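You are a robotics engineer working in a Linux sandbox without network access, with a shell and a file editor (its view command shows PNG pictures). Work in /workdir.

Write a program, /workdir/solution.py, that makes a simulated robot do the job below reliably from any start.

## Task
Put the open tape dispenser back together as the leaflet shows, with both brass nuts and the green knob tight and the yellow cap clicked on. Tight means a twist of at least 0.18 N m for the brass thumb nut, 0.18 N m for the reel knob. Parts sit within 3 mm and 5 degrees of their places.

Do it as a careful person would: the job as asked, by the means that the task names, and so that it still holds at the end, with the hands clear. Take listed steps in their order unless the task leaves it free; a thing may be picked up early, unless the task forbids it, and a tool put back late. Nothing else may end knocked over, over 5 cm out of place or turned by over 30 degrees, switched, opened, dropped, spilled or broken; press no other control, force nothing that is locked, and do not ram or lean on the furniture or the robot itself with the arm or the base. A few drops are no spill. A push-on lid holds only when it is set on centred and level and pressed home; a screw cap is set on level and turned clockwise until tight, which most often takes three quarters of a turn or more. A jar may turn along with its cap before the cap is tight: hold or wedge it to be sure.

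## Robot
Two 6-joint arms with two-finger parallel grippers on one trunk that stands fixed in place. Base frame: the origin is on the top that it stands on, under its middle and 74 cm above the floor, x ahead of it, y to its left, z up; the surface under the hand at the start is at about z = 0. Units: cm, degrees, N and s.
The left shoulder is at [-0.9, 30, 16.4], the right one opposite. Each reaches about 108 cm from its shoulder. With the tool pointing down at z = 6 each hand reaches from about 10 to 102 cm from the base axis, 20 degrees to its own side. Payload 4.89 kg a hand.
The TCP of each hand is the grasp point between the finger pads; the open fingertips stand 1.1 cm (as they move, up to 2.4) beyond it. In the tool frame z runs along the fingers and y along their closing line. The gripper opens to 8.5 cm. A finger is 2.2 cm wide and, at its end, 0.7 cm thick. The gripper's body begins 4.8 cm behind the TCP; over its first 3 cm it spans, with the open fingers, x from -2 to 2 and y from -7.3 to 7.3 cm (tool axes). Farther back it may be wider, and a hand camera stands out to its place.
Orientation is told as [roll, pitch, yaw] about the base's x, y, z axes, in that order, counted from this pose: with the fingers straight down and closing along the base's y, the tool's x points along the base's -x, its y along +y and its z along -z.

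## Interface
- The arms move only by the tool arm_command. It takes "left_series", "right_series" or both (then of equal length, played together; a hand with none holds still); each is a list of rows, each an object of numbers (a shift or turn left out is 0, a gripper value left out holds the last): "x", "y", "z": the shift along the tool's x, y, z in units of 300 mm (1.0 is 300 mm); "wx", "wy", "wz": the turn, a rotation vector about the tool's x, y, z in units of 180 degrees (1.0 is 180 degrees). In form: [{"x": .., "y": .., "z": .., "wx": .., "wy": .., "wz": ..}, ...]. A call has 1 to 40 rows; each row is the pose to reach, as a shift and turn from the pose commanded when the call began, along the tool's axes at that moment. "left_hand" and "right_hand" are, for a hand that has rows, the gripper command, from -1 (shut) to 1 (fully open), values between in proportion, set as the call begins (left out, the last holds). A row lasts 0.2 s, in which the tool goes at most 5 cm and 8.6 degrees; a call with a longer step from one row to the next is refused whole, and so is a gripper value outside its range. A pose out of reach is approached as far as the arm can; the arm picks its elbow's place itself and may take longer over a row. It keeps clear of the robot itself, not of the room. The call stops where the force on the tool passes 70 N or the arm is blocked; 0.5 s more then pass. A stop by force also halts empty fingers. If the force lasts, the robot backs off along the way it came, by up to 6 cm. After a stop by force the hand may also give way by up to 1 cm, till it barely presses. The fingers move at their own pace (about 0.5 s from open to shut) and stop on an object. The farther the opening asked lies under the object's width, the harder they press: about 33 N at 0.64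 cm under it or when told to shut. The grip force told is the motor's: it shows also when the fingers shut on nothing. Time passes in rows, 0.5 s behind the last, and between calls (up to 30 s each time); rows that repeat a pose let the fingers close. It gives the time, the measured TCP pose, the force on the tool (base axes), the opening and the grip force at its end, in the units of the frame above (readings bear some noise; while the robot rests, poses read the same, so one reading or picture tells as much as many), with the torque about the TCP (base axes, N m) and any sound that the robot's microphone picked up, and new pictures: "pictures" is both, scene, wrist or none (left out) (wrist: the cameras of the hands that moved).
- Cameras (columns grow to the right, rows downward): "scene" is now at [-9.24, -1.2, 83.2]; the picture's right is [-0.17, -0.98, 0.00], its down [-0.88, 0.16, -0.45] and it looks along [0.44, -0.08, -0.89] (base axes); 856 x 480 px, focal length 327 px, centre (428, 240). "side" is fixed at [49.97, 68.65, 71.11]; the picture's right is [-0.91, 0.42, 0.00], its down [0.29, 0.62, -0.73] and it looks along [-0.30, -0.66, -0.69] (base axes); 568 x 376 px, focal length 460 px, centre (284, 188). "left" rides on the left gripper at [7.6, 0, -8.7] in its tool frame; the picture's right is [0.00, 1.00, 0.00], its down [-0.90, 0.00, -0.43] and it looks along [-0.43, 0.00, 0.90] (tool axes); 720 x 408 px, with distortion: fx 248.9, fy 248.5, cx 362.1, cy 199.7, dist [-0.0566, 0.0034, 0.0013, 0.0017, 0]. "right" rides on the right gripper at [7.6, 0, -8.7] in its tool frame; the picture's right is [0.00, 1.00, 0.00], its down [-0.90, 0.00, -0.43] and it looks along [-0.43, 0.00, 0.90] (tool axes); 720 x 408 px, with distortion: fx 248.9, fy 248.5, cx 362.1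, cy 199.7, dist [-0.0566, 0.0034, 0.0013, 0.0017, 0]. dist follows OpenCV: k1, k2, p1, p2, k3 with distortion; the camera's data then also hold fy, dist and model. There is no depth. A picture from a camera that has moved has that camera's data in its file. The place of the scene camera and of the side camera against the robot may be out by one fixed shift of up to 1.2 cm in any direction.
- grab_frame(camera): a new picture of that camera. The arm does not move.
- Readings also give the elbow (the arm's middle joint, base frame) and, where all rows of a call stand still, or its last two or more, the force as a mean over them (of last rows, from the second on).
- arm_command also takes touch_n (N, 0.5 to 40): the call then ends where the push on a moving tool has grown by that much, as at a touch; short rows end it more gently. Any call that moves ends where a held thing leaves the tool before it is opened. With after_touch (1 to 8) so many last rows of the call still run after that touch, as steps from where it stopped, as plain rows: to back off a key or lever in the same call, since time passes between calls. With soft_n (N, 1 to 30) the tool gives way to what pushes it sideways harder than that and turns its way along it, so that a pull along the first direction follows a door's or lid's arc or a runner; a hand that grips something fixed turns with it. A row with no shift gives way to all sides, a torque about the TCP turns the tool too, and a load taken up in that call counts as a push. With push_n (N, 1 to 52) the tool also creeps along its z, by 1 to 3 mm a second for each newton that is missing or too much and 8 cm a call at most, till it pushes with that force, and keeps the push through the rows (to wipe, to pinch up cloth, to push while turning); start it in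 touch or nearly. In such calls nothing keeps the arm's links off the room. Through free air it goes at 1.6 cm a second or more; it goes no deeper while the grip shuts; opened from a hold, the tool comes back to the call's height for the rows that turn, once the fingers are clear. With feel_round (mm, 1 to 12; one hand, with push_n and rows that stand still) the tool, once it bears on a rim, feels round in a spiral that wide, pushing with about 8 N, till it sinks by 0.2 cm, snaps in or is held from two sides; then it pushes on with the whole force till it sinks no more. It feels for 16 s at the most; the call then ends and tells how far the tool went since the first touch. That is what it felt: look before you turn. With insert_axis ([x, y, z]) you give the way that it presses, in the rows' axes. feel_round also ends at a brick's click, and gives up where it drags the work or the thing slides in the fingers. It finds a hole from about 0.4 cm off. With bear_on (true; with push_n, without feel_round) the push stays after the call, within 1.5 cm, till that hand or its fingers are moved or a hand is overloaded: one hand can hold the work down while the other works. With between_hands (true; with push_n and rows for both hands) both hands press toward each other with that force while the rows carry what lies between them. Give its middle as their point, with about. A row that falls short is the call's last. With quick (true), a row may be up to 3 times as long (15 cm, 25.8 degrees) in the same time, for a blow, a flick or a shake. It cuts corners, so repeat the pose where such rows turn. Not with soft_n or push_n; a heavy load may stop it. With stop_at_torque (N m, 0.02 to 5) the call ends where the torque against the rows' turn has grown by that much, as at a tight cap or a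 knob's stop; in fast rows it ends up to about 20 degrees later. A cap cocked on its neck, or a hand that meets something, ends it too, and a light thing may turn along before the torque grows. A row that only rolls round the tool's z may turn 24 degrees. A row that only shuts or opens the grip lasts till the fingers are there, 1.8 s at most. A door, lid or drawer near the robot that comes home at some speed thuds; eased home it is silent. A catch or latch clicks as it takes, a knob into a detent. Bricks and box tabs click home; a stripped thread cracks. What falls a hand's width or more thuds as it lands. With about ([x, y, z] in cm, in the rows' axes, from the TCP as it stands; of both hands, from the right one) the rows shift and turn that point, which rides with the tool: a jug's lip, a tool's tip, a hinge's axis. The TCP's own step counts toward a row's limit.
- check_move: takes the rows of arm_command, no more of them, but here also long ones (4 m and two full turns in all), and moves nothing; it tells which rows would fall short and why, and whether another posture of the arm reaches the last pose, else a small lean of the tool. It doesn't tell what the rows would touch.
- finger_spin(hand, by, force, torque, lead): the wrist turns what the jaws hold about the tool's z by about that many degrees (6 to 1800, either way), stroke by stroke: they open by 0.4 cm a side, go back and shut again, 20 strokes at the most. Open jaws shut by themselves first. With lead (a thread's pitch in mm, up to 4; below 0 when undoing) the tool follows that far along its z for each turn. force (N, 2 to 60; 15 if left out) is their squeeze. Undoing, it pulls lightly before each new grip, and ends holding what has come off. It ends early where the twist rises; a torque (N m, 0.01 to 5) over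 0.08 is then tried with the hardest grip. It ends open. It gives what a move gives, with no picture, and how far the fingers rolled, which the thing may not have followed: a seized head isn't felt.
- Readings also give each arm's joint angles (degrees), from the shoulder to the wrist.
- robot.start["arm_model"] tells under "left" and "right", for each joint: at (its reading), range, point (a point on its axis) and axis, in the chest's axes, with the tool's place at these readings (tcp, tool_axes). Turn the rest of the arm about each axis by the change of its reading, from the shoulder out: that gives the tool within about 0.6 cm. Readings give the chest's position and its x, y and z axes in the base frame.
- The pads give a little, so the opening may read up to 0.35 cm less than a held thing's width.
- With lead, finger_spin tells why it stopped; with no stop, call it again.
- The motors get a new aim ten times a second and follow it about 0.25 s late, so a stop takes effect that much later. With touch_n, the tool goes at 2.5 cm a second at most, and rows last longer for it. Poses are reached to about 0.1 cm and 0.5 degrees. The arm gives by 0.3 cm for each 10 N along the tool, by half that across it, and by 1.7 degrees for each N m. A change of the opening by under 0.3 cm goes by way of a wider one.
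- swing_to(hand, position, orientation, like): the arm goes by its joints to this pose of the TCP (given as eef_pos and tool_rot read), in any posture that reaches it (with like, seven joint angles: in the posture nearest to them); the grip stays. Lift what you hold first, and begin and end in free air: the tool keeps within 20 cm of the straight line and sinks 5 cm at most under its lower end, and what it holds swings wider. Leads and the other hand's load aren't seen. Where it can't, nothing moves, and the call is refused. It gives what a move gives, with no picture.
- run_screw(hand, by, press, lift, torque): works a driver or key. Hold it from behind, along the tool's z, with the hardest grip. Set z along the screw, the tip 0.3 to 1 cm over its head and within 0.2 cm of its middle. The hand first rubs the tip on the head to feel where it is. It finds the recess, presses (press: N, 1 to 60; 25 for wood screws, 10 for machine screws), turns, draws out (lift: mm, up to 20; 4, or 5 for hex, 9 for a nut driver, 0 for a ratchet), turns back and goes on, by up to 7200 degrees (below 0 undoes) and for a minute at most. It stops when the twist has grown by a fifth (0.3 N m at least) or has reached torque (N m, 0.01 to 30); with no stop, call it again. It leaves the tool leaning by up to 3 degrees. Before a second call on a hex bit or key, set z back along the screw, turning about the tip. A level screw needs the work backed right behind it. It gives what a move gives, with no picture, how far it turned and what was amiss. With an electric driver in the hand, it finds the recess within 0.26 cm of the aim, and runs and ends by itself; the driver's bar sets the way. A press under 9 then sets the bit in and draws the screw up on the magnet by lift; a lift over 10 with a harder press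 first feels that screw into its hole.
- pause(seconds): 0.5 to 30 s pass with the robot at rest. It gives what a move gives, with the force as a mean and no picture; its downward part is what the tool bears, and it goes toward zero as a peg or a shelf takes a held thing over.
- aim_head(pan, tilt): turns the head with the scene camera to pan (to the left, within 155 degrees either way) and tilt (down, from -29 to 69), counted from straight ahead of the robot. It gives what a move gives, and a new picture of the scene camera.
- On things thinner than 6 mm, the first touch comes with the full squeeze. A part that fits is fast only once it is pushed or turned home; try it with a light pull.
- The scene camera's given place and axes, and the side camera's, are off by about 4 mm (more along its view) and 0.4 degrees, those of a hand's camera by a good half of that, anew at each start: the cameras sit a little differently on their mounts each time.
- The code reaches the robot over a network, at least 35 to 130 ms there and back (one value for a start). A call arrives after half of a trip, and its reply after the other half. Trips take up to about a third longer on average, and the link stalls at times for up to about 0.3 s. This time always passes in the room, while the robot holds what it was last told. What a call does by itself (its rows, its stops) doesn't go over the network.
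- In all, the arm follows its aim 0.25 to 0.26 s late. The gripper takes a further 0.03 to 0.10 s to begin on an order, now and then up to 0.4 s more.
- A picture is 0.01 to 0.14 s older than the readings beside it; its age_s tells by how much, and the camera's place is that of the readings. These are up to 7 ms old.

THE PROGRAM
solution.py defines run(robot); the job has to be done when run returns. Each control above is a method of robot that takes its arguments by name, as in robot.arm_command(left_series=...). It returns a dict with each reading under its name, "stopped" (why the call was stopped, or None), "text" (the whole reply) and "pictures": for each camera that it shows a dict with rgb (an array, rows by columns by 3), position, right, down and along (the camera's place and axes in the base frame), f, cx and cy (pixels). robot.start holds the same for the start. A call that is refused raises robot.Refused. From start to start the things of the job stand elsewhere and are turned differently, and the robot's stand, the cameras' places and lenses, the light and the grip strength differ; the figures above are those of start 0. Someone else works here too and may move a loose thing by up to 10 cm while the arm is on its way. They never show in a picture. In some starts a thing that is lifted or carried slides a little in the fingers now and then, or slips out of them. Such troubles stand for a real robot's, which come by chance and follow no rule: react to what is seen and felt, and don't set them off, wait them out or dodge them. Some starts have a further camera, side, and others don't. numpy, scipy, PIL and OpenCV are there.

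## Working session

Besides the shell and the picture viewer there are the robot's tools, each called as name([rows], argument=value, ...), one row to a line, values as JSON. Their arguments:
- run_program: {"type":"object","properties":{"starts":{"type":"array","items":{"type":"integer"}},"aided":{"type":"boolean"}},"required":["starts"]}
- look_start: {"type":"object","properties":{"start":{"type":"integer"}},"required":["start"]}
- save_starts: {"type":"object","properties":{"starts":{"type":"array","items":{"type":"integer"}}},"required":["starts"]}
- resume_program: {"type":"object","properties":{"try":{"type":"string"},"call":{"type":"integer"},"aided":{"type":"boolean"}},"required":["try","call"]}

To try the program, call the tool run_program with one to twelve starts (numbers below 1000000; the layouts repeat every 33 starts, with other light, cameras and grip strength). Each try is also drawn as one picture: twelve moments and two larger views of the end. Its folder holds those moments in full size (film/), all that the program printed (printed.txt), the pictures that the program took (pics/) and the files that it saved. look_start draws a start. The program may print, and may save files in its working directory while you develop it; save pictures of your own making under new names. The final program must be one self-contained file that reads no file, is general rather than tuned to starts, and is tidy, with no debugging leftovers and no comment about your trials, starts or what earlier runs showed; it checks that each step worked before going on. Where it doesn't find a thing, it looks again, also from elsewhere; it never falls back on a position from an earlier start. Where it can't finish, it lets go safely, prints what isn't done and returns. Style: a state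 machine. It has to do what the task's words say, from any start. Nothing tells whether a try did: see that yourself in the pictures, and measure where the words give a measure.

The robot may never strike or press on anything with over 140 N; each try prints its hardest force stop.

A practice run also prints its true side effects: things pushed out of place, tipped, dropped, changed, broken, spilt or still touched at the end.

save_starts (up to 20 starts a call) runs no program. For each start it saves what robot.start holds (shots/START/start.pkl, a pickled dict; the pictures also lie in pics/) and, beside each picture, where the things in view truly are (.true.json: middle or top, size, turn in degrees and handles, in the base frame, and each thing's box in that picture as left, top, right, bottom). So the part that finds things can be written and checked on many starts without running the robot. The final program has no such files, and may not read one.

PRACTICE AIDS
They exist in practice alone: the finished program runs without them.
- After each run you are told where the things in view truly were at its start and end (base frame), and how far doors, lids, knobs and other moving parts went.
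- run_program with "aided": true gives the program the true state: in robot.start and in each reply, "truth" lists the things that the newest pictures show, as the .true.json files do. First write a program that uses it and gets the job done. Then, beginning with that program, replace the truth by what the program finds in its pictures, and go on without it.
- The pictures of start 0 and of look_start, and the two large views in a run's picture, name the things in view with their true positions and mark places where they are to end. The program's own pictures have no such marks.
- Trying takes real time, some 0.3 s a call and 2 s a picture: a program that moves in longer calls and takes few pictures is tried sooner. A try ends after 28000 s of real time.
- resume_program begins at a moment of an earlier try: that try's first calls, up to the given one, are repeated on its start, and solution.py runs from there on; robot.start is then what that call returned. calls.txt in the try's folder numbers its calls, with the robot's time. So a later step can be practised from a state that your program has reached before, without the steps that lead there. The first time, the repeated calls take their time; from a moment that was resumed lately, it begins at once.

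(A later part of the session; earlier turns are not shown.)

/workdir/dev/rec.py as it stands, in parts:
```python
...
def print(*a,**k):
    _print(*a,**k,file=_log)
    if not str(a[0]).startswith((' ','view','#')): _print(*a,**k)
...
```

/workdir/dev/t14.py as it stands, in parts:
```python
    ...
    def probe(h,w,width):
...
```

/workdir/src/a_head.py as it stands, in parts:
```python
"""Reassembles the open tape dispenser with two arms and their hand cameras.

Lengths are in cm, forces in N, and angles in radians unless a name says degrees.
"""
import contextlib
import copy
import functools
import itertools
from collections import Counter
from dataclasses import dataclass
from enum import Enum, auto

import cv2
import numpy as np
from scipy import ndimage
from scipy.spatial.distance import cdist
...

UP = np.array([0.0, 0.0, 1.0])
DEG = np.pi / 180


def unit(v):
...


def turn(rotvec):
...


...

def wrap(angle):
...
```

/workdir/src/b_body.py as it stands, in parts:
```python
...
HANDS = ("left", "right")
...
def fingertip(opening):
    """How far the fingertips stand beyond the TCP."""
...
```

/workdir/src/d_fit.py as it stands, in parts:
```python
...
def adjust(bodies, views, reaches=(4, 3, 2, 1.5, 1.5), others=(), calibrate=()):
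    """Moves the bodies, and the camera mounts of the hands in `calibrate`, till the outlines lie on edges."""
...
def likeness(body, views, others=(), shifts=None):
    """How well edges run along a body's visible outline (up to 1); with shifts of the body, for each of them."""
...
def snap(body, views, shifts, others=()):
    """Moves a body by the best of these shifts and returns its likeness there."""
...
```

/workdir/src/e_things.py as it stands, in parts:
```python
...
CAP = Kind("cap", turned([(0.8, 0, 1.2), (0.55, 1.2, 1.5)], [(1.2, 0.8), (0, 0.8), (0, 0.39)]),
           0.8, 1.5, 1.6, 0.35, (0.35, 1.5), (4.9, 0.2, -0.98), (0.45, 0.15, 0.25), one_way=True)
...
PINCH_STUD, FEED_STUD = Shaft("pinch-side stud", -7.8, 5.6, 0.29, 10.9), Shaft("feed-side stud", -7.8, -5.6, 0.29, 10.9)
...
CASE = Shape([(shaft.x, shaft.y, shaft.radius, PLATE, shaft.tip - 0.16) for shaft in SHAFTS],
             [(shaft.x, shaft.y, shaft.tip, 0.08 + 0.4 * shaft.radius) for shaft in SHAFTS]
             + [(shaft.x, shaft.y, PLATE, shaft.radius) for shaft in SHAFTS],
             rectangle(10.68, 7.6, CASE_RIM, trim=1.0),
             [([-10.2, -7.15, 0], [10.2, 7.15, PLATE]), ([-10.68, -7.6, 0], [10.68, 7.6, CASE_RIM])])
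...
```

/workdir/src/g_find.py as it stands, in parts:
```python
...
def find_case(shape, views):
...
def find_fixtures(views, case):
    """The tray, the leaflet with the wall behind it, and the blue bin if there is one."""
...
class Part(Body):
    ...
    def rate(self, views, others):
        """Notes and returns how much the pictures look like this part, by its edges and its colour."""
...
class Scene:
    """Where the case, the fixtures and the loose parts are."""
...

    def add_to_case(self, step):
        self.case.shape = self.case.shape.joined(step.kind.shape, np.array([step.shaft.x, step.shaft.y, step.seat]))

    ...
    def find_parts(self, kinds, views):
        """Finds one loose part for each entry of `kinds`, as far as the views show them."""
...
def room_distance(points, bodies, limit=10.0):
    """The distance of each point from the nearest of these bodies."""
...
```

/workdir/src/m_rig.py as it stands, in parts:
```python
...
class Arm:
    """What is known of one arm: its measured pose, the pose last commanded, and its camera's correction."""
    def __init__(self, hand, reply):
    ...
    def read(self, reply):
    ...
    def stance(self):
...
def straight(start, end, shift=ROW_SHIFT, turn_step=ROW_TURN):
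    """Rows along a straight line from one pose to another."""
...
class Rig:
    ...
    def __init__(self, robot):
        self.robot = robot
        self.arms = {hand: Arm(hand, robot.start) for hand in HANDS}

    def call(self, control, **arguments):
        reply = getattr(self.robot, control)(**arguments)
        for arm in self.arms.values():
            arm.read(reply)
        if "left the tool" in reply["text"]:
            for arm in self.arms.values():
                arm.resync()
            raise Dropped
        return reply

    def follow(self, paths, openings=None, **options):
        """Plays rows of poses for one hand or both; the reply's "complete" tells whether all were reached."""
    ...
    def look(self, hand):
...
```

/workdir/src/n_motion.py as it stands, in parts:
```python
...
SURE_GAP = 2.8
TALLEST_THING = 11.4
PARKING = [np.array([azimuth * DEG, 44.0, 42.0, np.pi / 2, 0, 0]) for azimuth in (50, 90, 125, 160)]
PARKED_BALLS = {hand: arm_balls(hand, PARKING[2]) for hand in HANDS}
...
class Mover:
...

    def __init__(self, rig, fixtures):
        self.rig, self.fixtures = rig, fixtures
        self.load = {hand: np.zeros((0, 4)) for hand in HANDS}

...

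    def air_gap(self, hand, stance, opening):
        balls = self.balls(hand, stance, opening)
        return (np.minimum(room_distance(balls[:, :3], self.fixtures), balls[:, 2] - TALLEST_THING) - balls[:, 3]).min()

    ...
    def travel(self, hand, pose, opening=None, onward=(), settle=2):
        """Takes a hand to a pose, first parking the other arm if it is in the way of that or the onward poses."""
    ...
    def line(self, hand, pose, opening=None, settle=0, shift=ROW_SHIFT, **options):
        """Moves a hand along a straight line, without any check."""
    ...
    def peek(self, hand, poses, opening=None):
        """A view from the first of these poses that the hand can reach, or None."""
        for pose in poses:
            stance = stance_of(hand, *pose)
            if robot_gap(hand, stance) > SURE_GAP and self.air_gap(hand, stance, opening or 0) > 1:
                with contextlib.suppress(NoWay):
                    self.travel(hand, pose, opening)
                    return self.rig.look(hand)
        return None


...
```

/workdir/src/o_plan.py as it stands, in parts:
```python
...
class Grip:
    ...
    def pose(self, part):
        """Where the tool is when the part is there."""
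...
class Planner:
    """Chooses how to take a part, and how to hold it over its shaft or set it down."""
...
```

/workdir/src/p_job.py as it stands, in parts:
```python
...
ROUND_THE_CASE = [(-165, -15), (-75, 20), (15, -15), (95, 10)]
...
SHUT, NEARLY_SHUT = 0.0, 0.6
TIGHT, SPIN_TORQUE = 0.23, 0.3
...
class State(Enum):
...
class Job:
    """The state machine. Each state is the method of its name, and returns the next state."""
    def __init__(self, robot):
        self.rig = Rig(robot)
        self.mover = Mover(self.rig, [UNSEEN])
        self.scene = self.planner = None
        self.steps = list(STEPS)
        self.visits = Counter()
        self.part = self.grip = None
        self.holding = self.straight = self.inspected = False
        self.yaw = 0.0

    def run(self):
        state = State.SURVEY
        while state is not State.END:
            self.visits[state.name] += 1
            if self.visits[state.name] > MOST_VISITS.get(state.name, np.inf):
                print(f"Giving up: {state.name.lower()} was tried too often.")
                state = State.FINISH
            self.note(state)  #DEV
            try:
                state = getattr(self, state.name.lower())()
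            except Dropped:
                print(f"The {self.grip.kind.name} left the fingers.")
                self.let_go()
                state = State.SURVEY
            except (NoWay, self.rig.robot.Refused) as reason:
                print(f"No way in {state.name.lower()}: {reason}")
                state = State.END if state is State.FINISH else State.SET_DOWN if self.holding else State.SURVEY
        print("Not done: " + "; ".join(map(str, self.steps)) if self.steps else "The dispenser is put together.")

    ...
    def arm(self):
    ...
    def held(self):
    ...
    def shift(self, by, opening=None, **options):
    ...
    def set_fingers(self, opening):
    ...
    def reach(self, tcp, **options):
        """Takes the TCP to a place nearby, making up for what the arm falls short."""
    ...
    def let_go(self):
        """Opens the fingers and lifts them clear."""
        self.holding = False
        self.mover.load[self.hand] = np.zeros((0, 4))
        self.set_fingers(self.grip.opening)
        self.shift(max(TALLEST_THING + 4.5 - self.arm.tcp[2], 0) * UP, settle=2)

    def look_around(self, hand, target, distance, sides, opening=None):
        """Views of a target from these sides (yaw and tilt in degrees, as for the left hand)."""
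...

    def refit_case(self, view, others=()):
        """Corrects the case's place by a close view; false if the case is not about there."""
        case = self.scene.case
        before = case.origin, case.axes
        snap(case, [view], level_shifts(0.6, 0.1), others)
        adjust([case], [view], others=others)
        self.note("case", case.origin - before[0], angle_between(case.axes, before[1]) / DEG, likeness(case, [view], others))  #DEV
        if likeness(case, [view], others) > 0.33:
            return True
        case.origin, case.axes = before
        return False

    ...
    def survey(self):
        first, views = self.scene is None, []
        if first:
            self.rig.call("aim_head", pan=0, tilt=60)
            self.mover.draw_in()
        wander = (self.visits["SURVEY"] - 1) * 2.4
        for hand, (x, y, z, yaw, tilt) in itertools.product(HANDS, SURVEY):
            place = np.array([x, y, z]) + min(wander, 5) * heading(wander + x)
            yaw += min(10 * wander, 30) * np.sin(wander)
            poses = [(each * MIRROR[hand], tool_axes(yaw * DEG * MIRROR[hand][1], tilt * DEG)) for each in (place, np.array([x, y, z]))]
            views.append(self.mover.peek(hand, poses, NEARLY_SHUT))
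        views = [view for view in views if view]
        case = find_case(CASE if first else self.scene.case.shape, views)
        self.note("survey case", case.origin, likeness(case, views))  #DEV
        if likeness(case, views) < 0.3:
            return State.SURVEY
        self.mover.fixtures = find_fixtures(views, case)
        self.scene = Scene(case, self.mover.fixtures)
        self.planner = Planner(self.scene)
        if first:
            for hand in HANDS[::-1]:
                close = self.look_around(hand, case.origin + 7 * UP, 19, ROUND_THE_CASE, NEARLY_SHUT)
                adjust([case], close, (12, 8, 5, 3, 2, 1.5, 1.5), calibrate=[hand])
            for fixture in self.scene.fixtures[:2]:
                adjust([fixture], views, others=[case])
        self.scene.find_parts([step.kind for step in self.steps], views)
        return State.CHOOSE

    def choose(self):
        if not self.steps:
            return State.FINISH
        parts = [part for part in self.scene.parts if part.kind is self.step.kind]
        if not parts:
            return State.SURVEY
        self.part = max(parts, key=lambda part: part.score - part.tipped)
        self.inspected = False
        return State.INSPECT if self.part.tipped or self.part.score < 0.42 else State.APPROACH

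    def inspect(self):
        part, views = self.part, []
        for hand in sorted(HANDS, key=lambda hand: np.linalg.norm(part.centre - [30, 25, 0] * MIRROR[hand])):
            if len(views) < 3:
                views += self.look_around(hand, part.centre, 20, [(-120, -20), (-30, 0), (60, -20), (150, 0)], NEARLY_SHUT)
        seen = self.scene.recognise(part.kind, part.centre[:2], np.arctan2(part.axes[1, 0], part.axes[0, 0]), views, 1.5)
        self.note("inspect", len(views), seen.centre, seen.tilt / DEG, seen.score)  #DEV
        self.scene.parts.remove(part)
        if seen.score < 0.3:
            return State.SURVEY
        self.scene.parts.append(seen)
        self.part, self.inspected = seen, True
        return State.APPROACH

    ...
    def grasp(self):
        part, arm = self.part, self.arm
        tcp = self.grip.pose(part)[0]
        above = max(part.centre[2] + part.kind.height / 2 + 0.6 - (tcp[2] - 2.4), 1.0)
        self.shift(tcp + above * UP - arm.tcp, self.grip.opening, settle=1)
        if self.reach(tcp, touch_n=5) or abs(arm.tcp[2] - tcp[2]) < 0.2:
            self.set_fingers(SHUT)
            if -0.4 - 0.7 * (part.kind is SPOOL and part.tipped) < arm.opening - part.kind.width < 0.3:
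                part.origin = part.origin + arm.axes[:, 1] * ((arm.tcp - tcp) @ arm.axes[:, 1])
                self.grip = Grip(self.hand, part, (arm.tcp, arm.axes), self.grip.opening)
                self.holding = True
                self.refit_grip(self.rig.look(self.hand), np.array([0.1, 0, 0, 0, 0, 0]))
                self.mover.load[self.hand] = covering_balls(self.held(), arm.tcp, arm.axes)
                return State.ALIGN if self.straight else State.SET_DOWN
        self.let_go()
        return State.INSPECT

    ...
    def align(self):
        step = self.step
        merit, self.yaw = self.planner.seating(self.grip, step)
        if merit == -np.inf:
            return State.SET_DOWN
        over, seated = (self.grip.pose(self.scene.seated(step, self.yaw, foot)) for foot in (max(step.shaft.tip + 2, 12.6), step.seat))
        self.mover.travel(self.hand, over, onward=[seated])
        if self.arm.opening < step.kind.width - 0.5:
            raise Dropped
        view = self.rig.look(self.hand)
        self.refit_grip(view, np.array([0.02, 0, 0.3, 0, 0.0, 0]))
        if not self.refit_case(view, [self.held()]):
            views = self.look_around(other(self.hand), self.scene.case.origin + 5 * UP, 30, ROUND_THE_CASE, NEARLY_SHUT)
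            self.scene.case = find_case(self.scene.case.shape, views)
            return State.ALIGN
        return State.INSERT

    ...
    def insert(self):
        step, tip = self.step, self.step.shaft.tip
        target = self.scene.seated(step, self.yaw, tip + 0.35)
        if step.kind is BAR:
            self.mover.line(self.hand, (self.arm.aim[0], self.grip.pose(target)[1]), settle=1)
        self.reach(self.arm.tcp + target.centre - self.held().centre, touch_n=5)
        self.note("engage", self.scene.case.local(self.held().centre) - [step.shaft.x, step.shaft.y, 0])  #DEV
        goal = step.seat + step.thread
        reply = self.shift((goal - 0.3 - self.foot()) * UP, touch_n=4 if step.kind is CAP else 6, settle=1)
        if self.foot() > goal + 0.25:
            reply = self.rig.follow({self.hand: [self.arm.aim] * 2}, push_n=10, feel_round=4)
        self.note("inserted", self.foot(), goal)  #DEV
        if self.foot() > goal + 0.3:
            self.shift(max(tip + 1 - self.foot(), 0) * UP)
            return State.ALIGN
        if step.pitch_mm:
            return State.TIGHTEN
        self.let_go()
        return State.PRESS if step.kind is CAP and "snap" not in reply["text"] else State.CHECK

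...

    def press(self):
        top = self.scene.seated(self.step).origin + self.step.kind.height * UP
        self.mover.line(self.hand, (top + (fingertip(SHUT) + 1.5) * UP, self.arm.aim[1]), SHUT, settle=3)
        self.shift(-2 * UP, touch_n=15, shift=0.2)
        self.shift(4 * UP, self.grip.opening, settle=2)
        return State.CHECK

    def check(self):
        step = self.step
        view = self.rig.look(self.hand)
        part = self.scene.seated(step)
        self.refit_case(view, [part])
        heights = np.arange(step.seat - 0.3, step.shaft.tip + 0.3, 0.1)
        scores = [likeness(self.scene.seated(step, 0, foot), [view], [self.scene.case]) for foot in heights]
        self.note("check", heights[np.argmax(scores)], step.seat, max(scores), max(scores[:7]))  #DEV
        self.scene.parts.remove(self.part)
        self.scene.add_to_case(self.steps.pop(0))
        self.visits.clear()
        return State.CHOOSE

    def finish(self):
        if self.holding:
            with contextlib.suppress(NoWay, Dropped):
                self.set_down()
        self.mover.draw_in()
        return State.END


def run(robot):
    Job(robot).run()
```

```bash
cd /workdir && python3 - <<'E'
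p='/workdir/src/n_motion.py'; s=open(p).read()
s=s.replace("TALLEST_THING = 11.4\n","TALLEST_THING, TALLEST_LOOSE_PART = 11.4, 5.5\n")
s=s.replace('''    def __init__(self, rig, fixtures):
        self.rig, self.fixtures = rig, fixtures''','''    def __init__(self, rig, solids):
        self.rig, self.solids = rig, solids''')
s=s.replace('''    def air_gap(self, hand, stance, opening):
        balls = self.balls(hand, stance, opening)
        return (np.minimum(room_distance(balls[:, :3], self.fixtures), balls[:, 2] - TALLEST_THING) - balls[:, 3]).min()''','''    def air_gap(self, hand, stance, opening, level=TALLEST_THING):
        """How far an arm and its load stay from the solids and above a level."""
        balls = self.balls(hand, stance, opening)
        return (np.minimum(room_distance(balls[:, :3], self.solids), balls[:, 2] - level) - balls[:, 3]).min()''')
s=s.replace("self.air_gap(hand, stance, opening or 0) > 1:","self.air_gap(hand, stance, opening or 0, TALLEST_LOOSE_PART) > 1:")
open(p,'w').write(s)

p='/workdir/src/m_rig.py'; s=open(p).read()
s=s.replace('''        self.arms = {hand: Arm(hand, robot.start) for hand in HANDS}
''','''        self.arms = {hand: Arm(hand, robot.start) for hand in HANDS}
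        self.cap_clicked = False
''')
s=s.replace('''        if "left the tool" in reply["text"]:''','''        for sound in re.findall(r"\\b(snap|pop)\\b", reply["text"]):
            self.cap_clicked = sound == "snap"
        if "left the tool" in reply["text"]:''')
open(p,'w').write(s)
p='/workdir/src/a_head.py'; s=open(p).read()
s=s.replace("import itertools\n","import itertools\nimport re\n")
open(p,'w').write(s)

p='/workdir/src/g_find.py'; s=open(p).read()
s=s.replace('''    def add_to_case(self, step):''','''    def on_shaft(self, step, views):
        """The part of a step at that height on its shaft at which the views show it best."""
        parts = [self.seated(step, 0, foot) for foot in np.arange(step.seat - 0.1, step.shaft.tip + 0.2, 0.1)]
        part = max(parts, key=lambda part: likeness(part, views, [self.case]) - 0.08 * (part.origin[2] > step.seat + 0.25))
        part.rate(views, [self.case])
        return part

    def add_to_case(self, step):''')
open(p,'w').write(s)

p='/workdir/src/p_job.py'; s=open(p).read()
old=s[s.index("        views = [view for view in views if view]\n        case = find_case"):s.index("        self.scene.find_parts(")]
new='''        views = [view for view in views if view]
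        case = find_case(CASE if first else self.scene.case.shape, views)
        fixtures = find_fixtures(views, case)
        self.mover.solids = [case, *fixtures]
        if first:
            for hand in HANDS[::-1]:
                close = self.look_around(hand, case.origin + 7 * UP, 19, ROUND_THE_CASE, NEARLY_SHUT)
                self.rig.arms[hand].mount[:] = 0
                adjust([case], close, (12, 8, 5, 3, 2, 1.5, 1.5), calibrate=[hand] if close else [])
            for fixture in fixtures[:2]:
                adjust([fixture], views, others=[case])
        self.note("survey case", case.origin, likeness(case, views))  #DEV
        if likeness(case, views) < 0.35:
            return State.SURVEY
        self.scene = Scene(case, fixtures)
        self.planner = Planner(self.scene)
'''
s=s.replace(old,new)
s=s.replace("self.look_around(hand, part.centre, 20,","self.look_around(hand, part.centre, 19,")
s=s.replace('''            self.scene.case = find_case(self.scene.case.shape, views)
            return State.ALIGN''','''            moved = find_case(self.scene.case.shape, views)
            self.scene.case.origin, self.scene.case.axes = moved.origin, moved.axes
            return State.ALIGN''')
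s=s.replace('''                self.let_go()
                state = State.SURVEY''','''                self.let_go()
                state = State.CHECK if state in (State.INSERT, State.TIGHTEN) else State.SURVEY''')
s=s.replace('''        if not parts:
            return State.SURVEY''','''        if not parts:
            return State.CHECK if self.visits["GRASP"] else State.SURVEY''')
s=s.replace('''        reply = self.shift((goal - 0.3''','''        self.shift((goal - 0.3''').replace("            reply = self.rig.follow({self.hand: [self.arm.aim] * 2}","            self.rig.follow({self.hand: [self.arm.aim] * 2}")
s=s.replace('''        self.let_go()
        return State.PRESS if step.kind is CAP and "snap" not in reply["text"] else State.CHECK
''','''        self.let_go()
        return State.CHECK
''')
old=s[s.index("    def press(self):"):s.index("    def finish(self):")]
new='''    def press(self):
        axes = self.grip.pose(self.scene.seated(self.step, self.yaw))[1]
        top = self.scene.seated(self.step).origin + (CAP.height + fingertip(SHUT)) * UP
        self.mover.travel(self.hand, (top + 2.5 * UP, axes), SHUT, [(top, axes)])
        self.reach(top + 1.2 * UP)
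        self.shift(-1.7 * UP, touch_n=15, shift=0.2)
        self.rig.cap_clicked |= self.arm.tcp[2] < top[2] + 0.1
        self.let_go()
        return State.CHECK

    def check(self):
        step, scene = self.step, self.scene
        seat = scene.seated(step)
        views = [self.rig.look(self.hand)] if np.linalg.norm((self.arm.tcp - seat.centre)[:2]) < 6 else []
        for more in ([], ROUND_THE_CASE):
            views += self.look_around(self.hand, seat.centre, 19, more, NEARLY_SHUT)
            if views:
                self.refit_case(views, [seat])
                part = scene.on_shaft(step, views)
                self.note("check", len(views), part.origin[2], step.seat, part.score)  #DEV
                seated = part.score > 0.35 and part.origin[2] < step.seat + 0.25
                if seated:
                    break
        if not views or part.score < 0.35:
            return State.SURVEY
        scene.parts = [each for each in scene.parts if each is not self.part] + [part] * (not seated)
        self.part = part
        if step.kind is CAP and not self.rig.cap_clicked:
            return State.PRESS
        if not seated or (step.pitch_mm and not self.tight):
            return State.APPROACH
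        scene.add_to_case(self.steps.pop(0))
        self.visits.clear()
        self.tight = False
        return State.CHOOSE

'''
s=s.replace(old,new)
s=s.replace("self.holding = self.straight = self.inspected = False","self.holding = self.straight = self.inspected = self.tight = False")
s=s.replace('''    def refit_case(self, view, others=()):
        """Corrects the case's place by a close view;''','''    def refit_case(self, views, others=()):
        """Corrects the case's place by close views;''')
old=s[s.index("        snap(case, [view]"):s.index("        case.origin, case.axes = before")]
s=s.replace(old,old.replace("[view]","views"))
s=s.replace("self.refit_case(view, [self.held()])","self.refit_case([view], [self.held()])")
old=s[s.index("        self.set_fingers(SHUT)\n        twist"):s.index("    def press(self):")]
new='''        if "shut on nothing" not in reply["text"]:
            self.probe()  #DEV
            self.set_fingers(SHUT)
            twist = straight(arm.aim, (arm.aim[0], arm.aim[1] @ turn(30 * DEG * UP)), turn_step=3 * DEG)
            self.tight = "torque grew" in self.rig.follow({self.hand: twist}, stop_at_torque=TIGHT)["text"]
        self.let_go()
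        return State.CHECK

'''
s=s.replace(old,new)
s=s.replace('''                return State.ALIGN if self.straight else State.SET_DOWN''','''                on_its_shaft = np.linalg.norm((part.centre - self.scene.seated(self.step).centre)[:2]) < 0.5
                if on_its_shaft and self.step.pitch_mm:
                    return State.TIGHTEN
                return State.ALIGN if self.straight else State.SET_DOWN''')
s=s.replace('''        self.holding = False
        for _ in range(4):''','''        self.holding = False
        for _ in range(5):''')
open(p,'w').write(s)
E
cat >> dev/rec.py <<'E'
PROBE=True
def _probe(self):
    if not PROBE or self.step.shaft is PINCH_STUD or 'truth' not in self.rig.robot.start: return
    h=self.hand; rig=self.rig; A=self.arm; w=self.step.kind.name.split()[-1]; out=[]
    room=(self.arm.stance[5]/DEG)
    if room<-110: self.mover.line(h,(A.aim[0],A.aim[1]@turn(-60*DEG*UP)),settle=1)
    if room>100: self.mover.line(h,(A.aim[0],A.aim[1]@turn(60*DEG*UP)),settle=1)
    self.set_fingers(0)
    for d in [0]+[4]*4+[-8]*9+[4]*18:
        r=rig.follow({h:[(A.aim[0],A.aim[1]@turn(d*DEG*UP))]},pictures='wrist')
        t=min([t for t in r['truth'] if w in t['name']],key=lambda t:np.linalg.norm(t['centre']-A.tcp)); c=[t for t in r['truth'] if 'case' in t['name']][0]
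        if not out: y0=t['yaw']-c['yaw']; f0=r[h+'_tool_rot'][2]
        out.append('%.0f/%.0f/%.0f'%(wrap((f0-r[h+'_tool_rot'][2])*DEG)/DEG,wrap((y0-t['yaw']+c['yaw'])*DEG)/DEG,100*A.torque[2]))
        if 'heard' in r['text']: out.append(r['text'].split('heard')[1][:20])
    print('# PROBE',w,' '.join(out)); self.set_fingers(self.grip.opening)
Job.probe=_probe
E
dev/build.sh dev/rec.py; cat > dev/sum.py <<'E'
import sys,re
# one line per step that was not plain
for run in sys.argv[1:]:
    L=open('runs/%s/log.txt'%run).read().split('\n'); steps=[]; cur=None; last=None
    for l in L:
        if l.startswith('##'):
            w=l.split(); name=' '.join(w[4:]).split(' on ')[0]+('*' if 'feed-side' in l or ('bush' in l and 'feed' in l) else '')
            if name!=last: cur=[name,w[2]]; steps.append(cur); last=name
            cur.append(w[3][:3] if w[3]!='INSPECT' else 'INSP')
        elif l and not l.startswith((' ','#','view')): cur.append('<'+l[:70]+'>')
    plain=('CHO APP GRA ALI INS CHE','CHO APP GRA ALI INS TIG CHE','SUR CHO APP GRA ALI INS CHE','CHO FIN <The dispenser is put together.>')
    print(run,steps[-1][1]+'s','DONE' if 'put together' in ' '.join(L[-5:]) else 'NOT DONE')
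    for s in steps:
        t=' '.join(s[2:])
        if t not in plain: print('    ',s[0],s[1],t.replace('CHO APP GRA ALI INS CHE','..').replace('APP GRA ALI INS CHE','..').replace('APP GRA ALI INS TIG CHE','..')[:330])
E
python3 dev/sum.py 024_start10 024_start2
```

```text
1616 solution.py
024_start10 1044s DONE
     guide spool 654 CHO APP GRA SET ..
024_start2 1038s DONE
     thumb nut 311 CHO APP INSP SUR CHO ..
```

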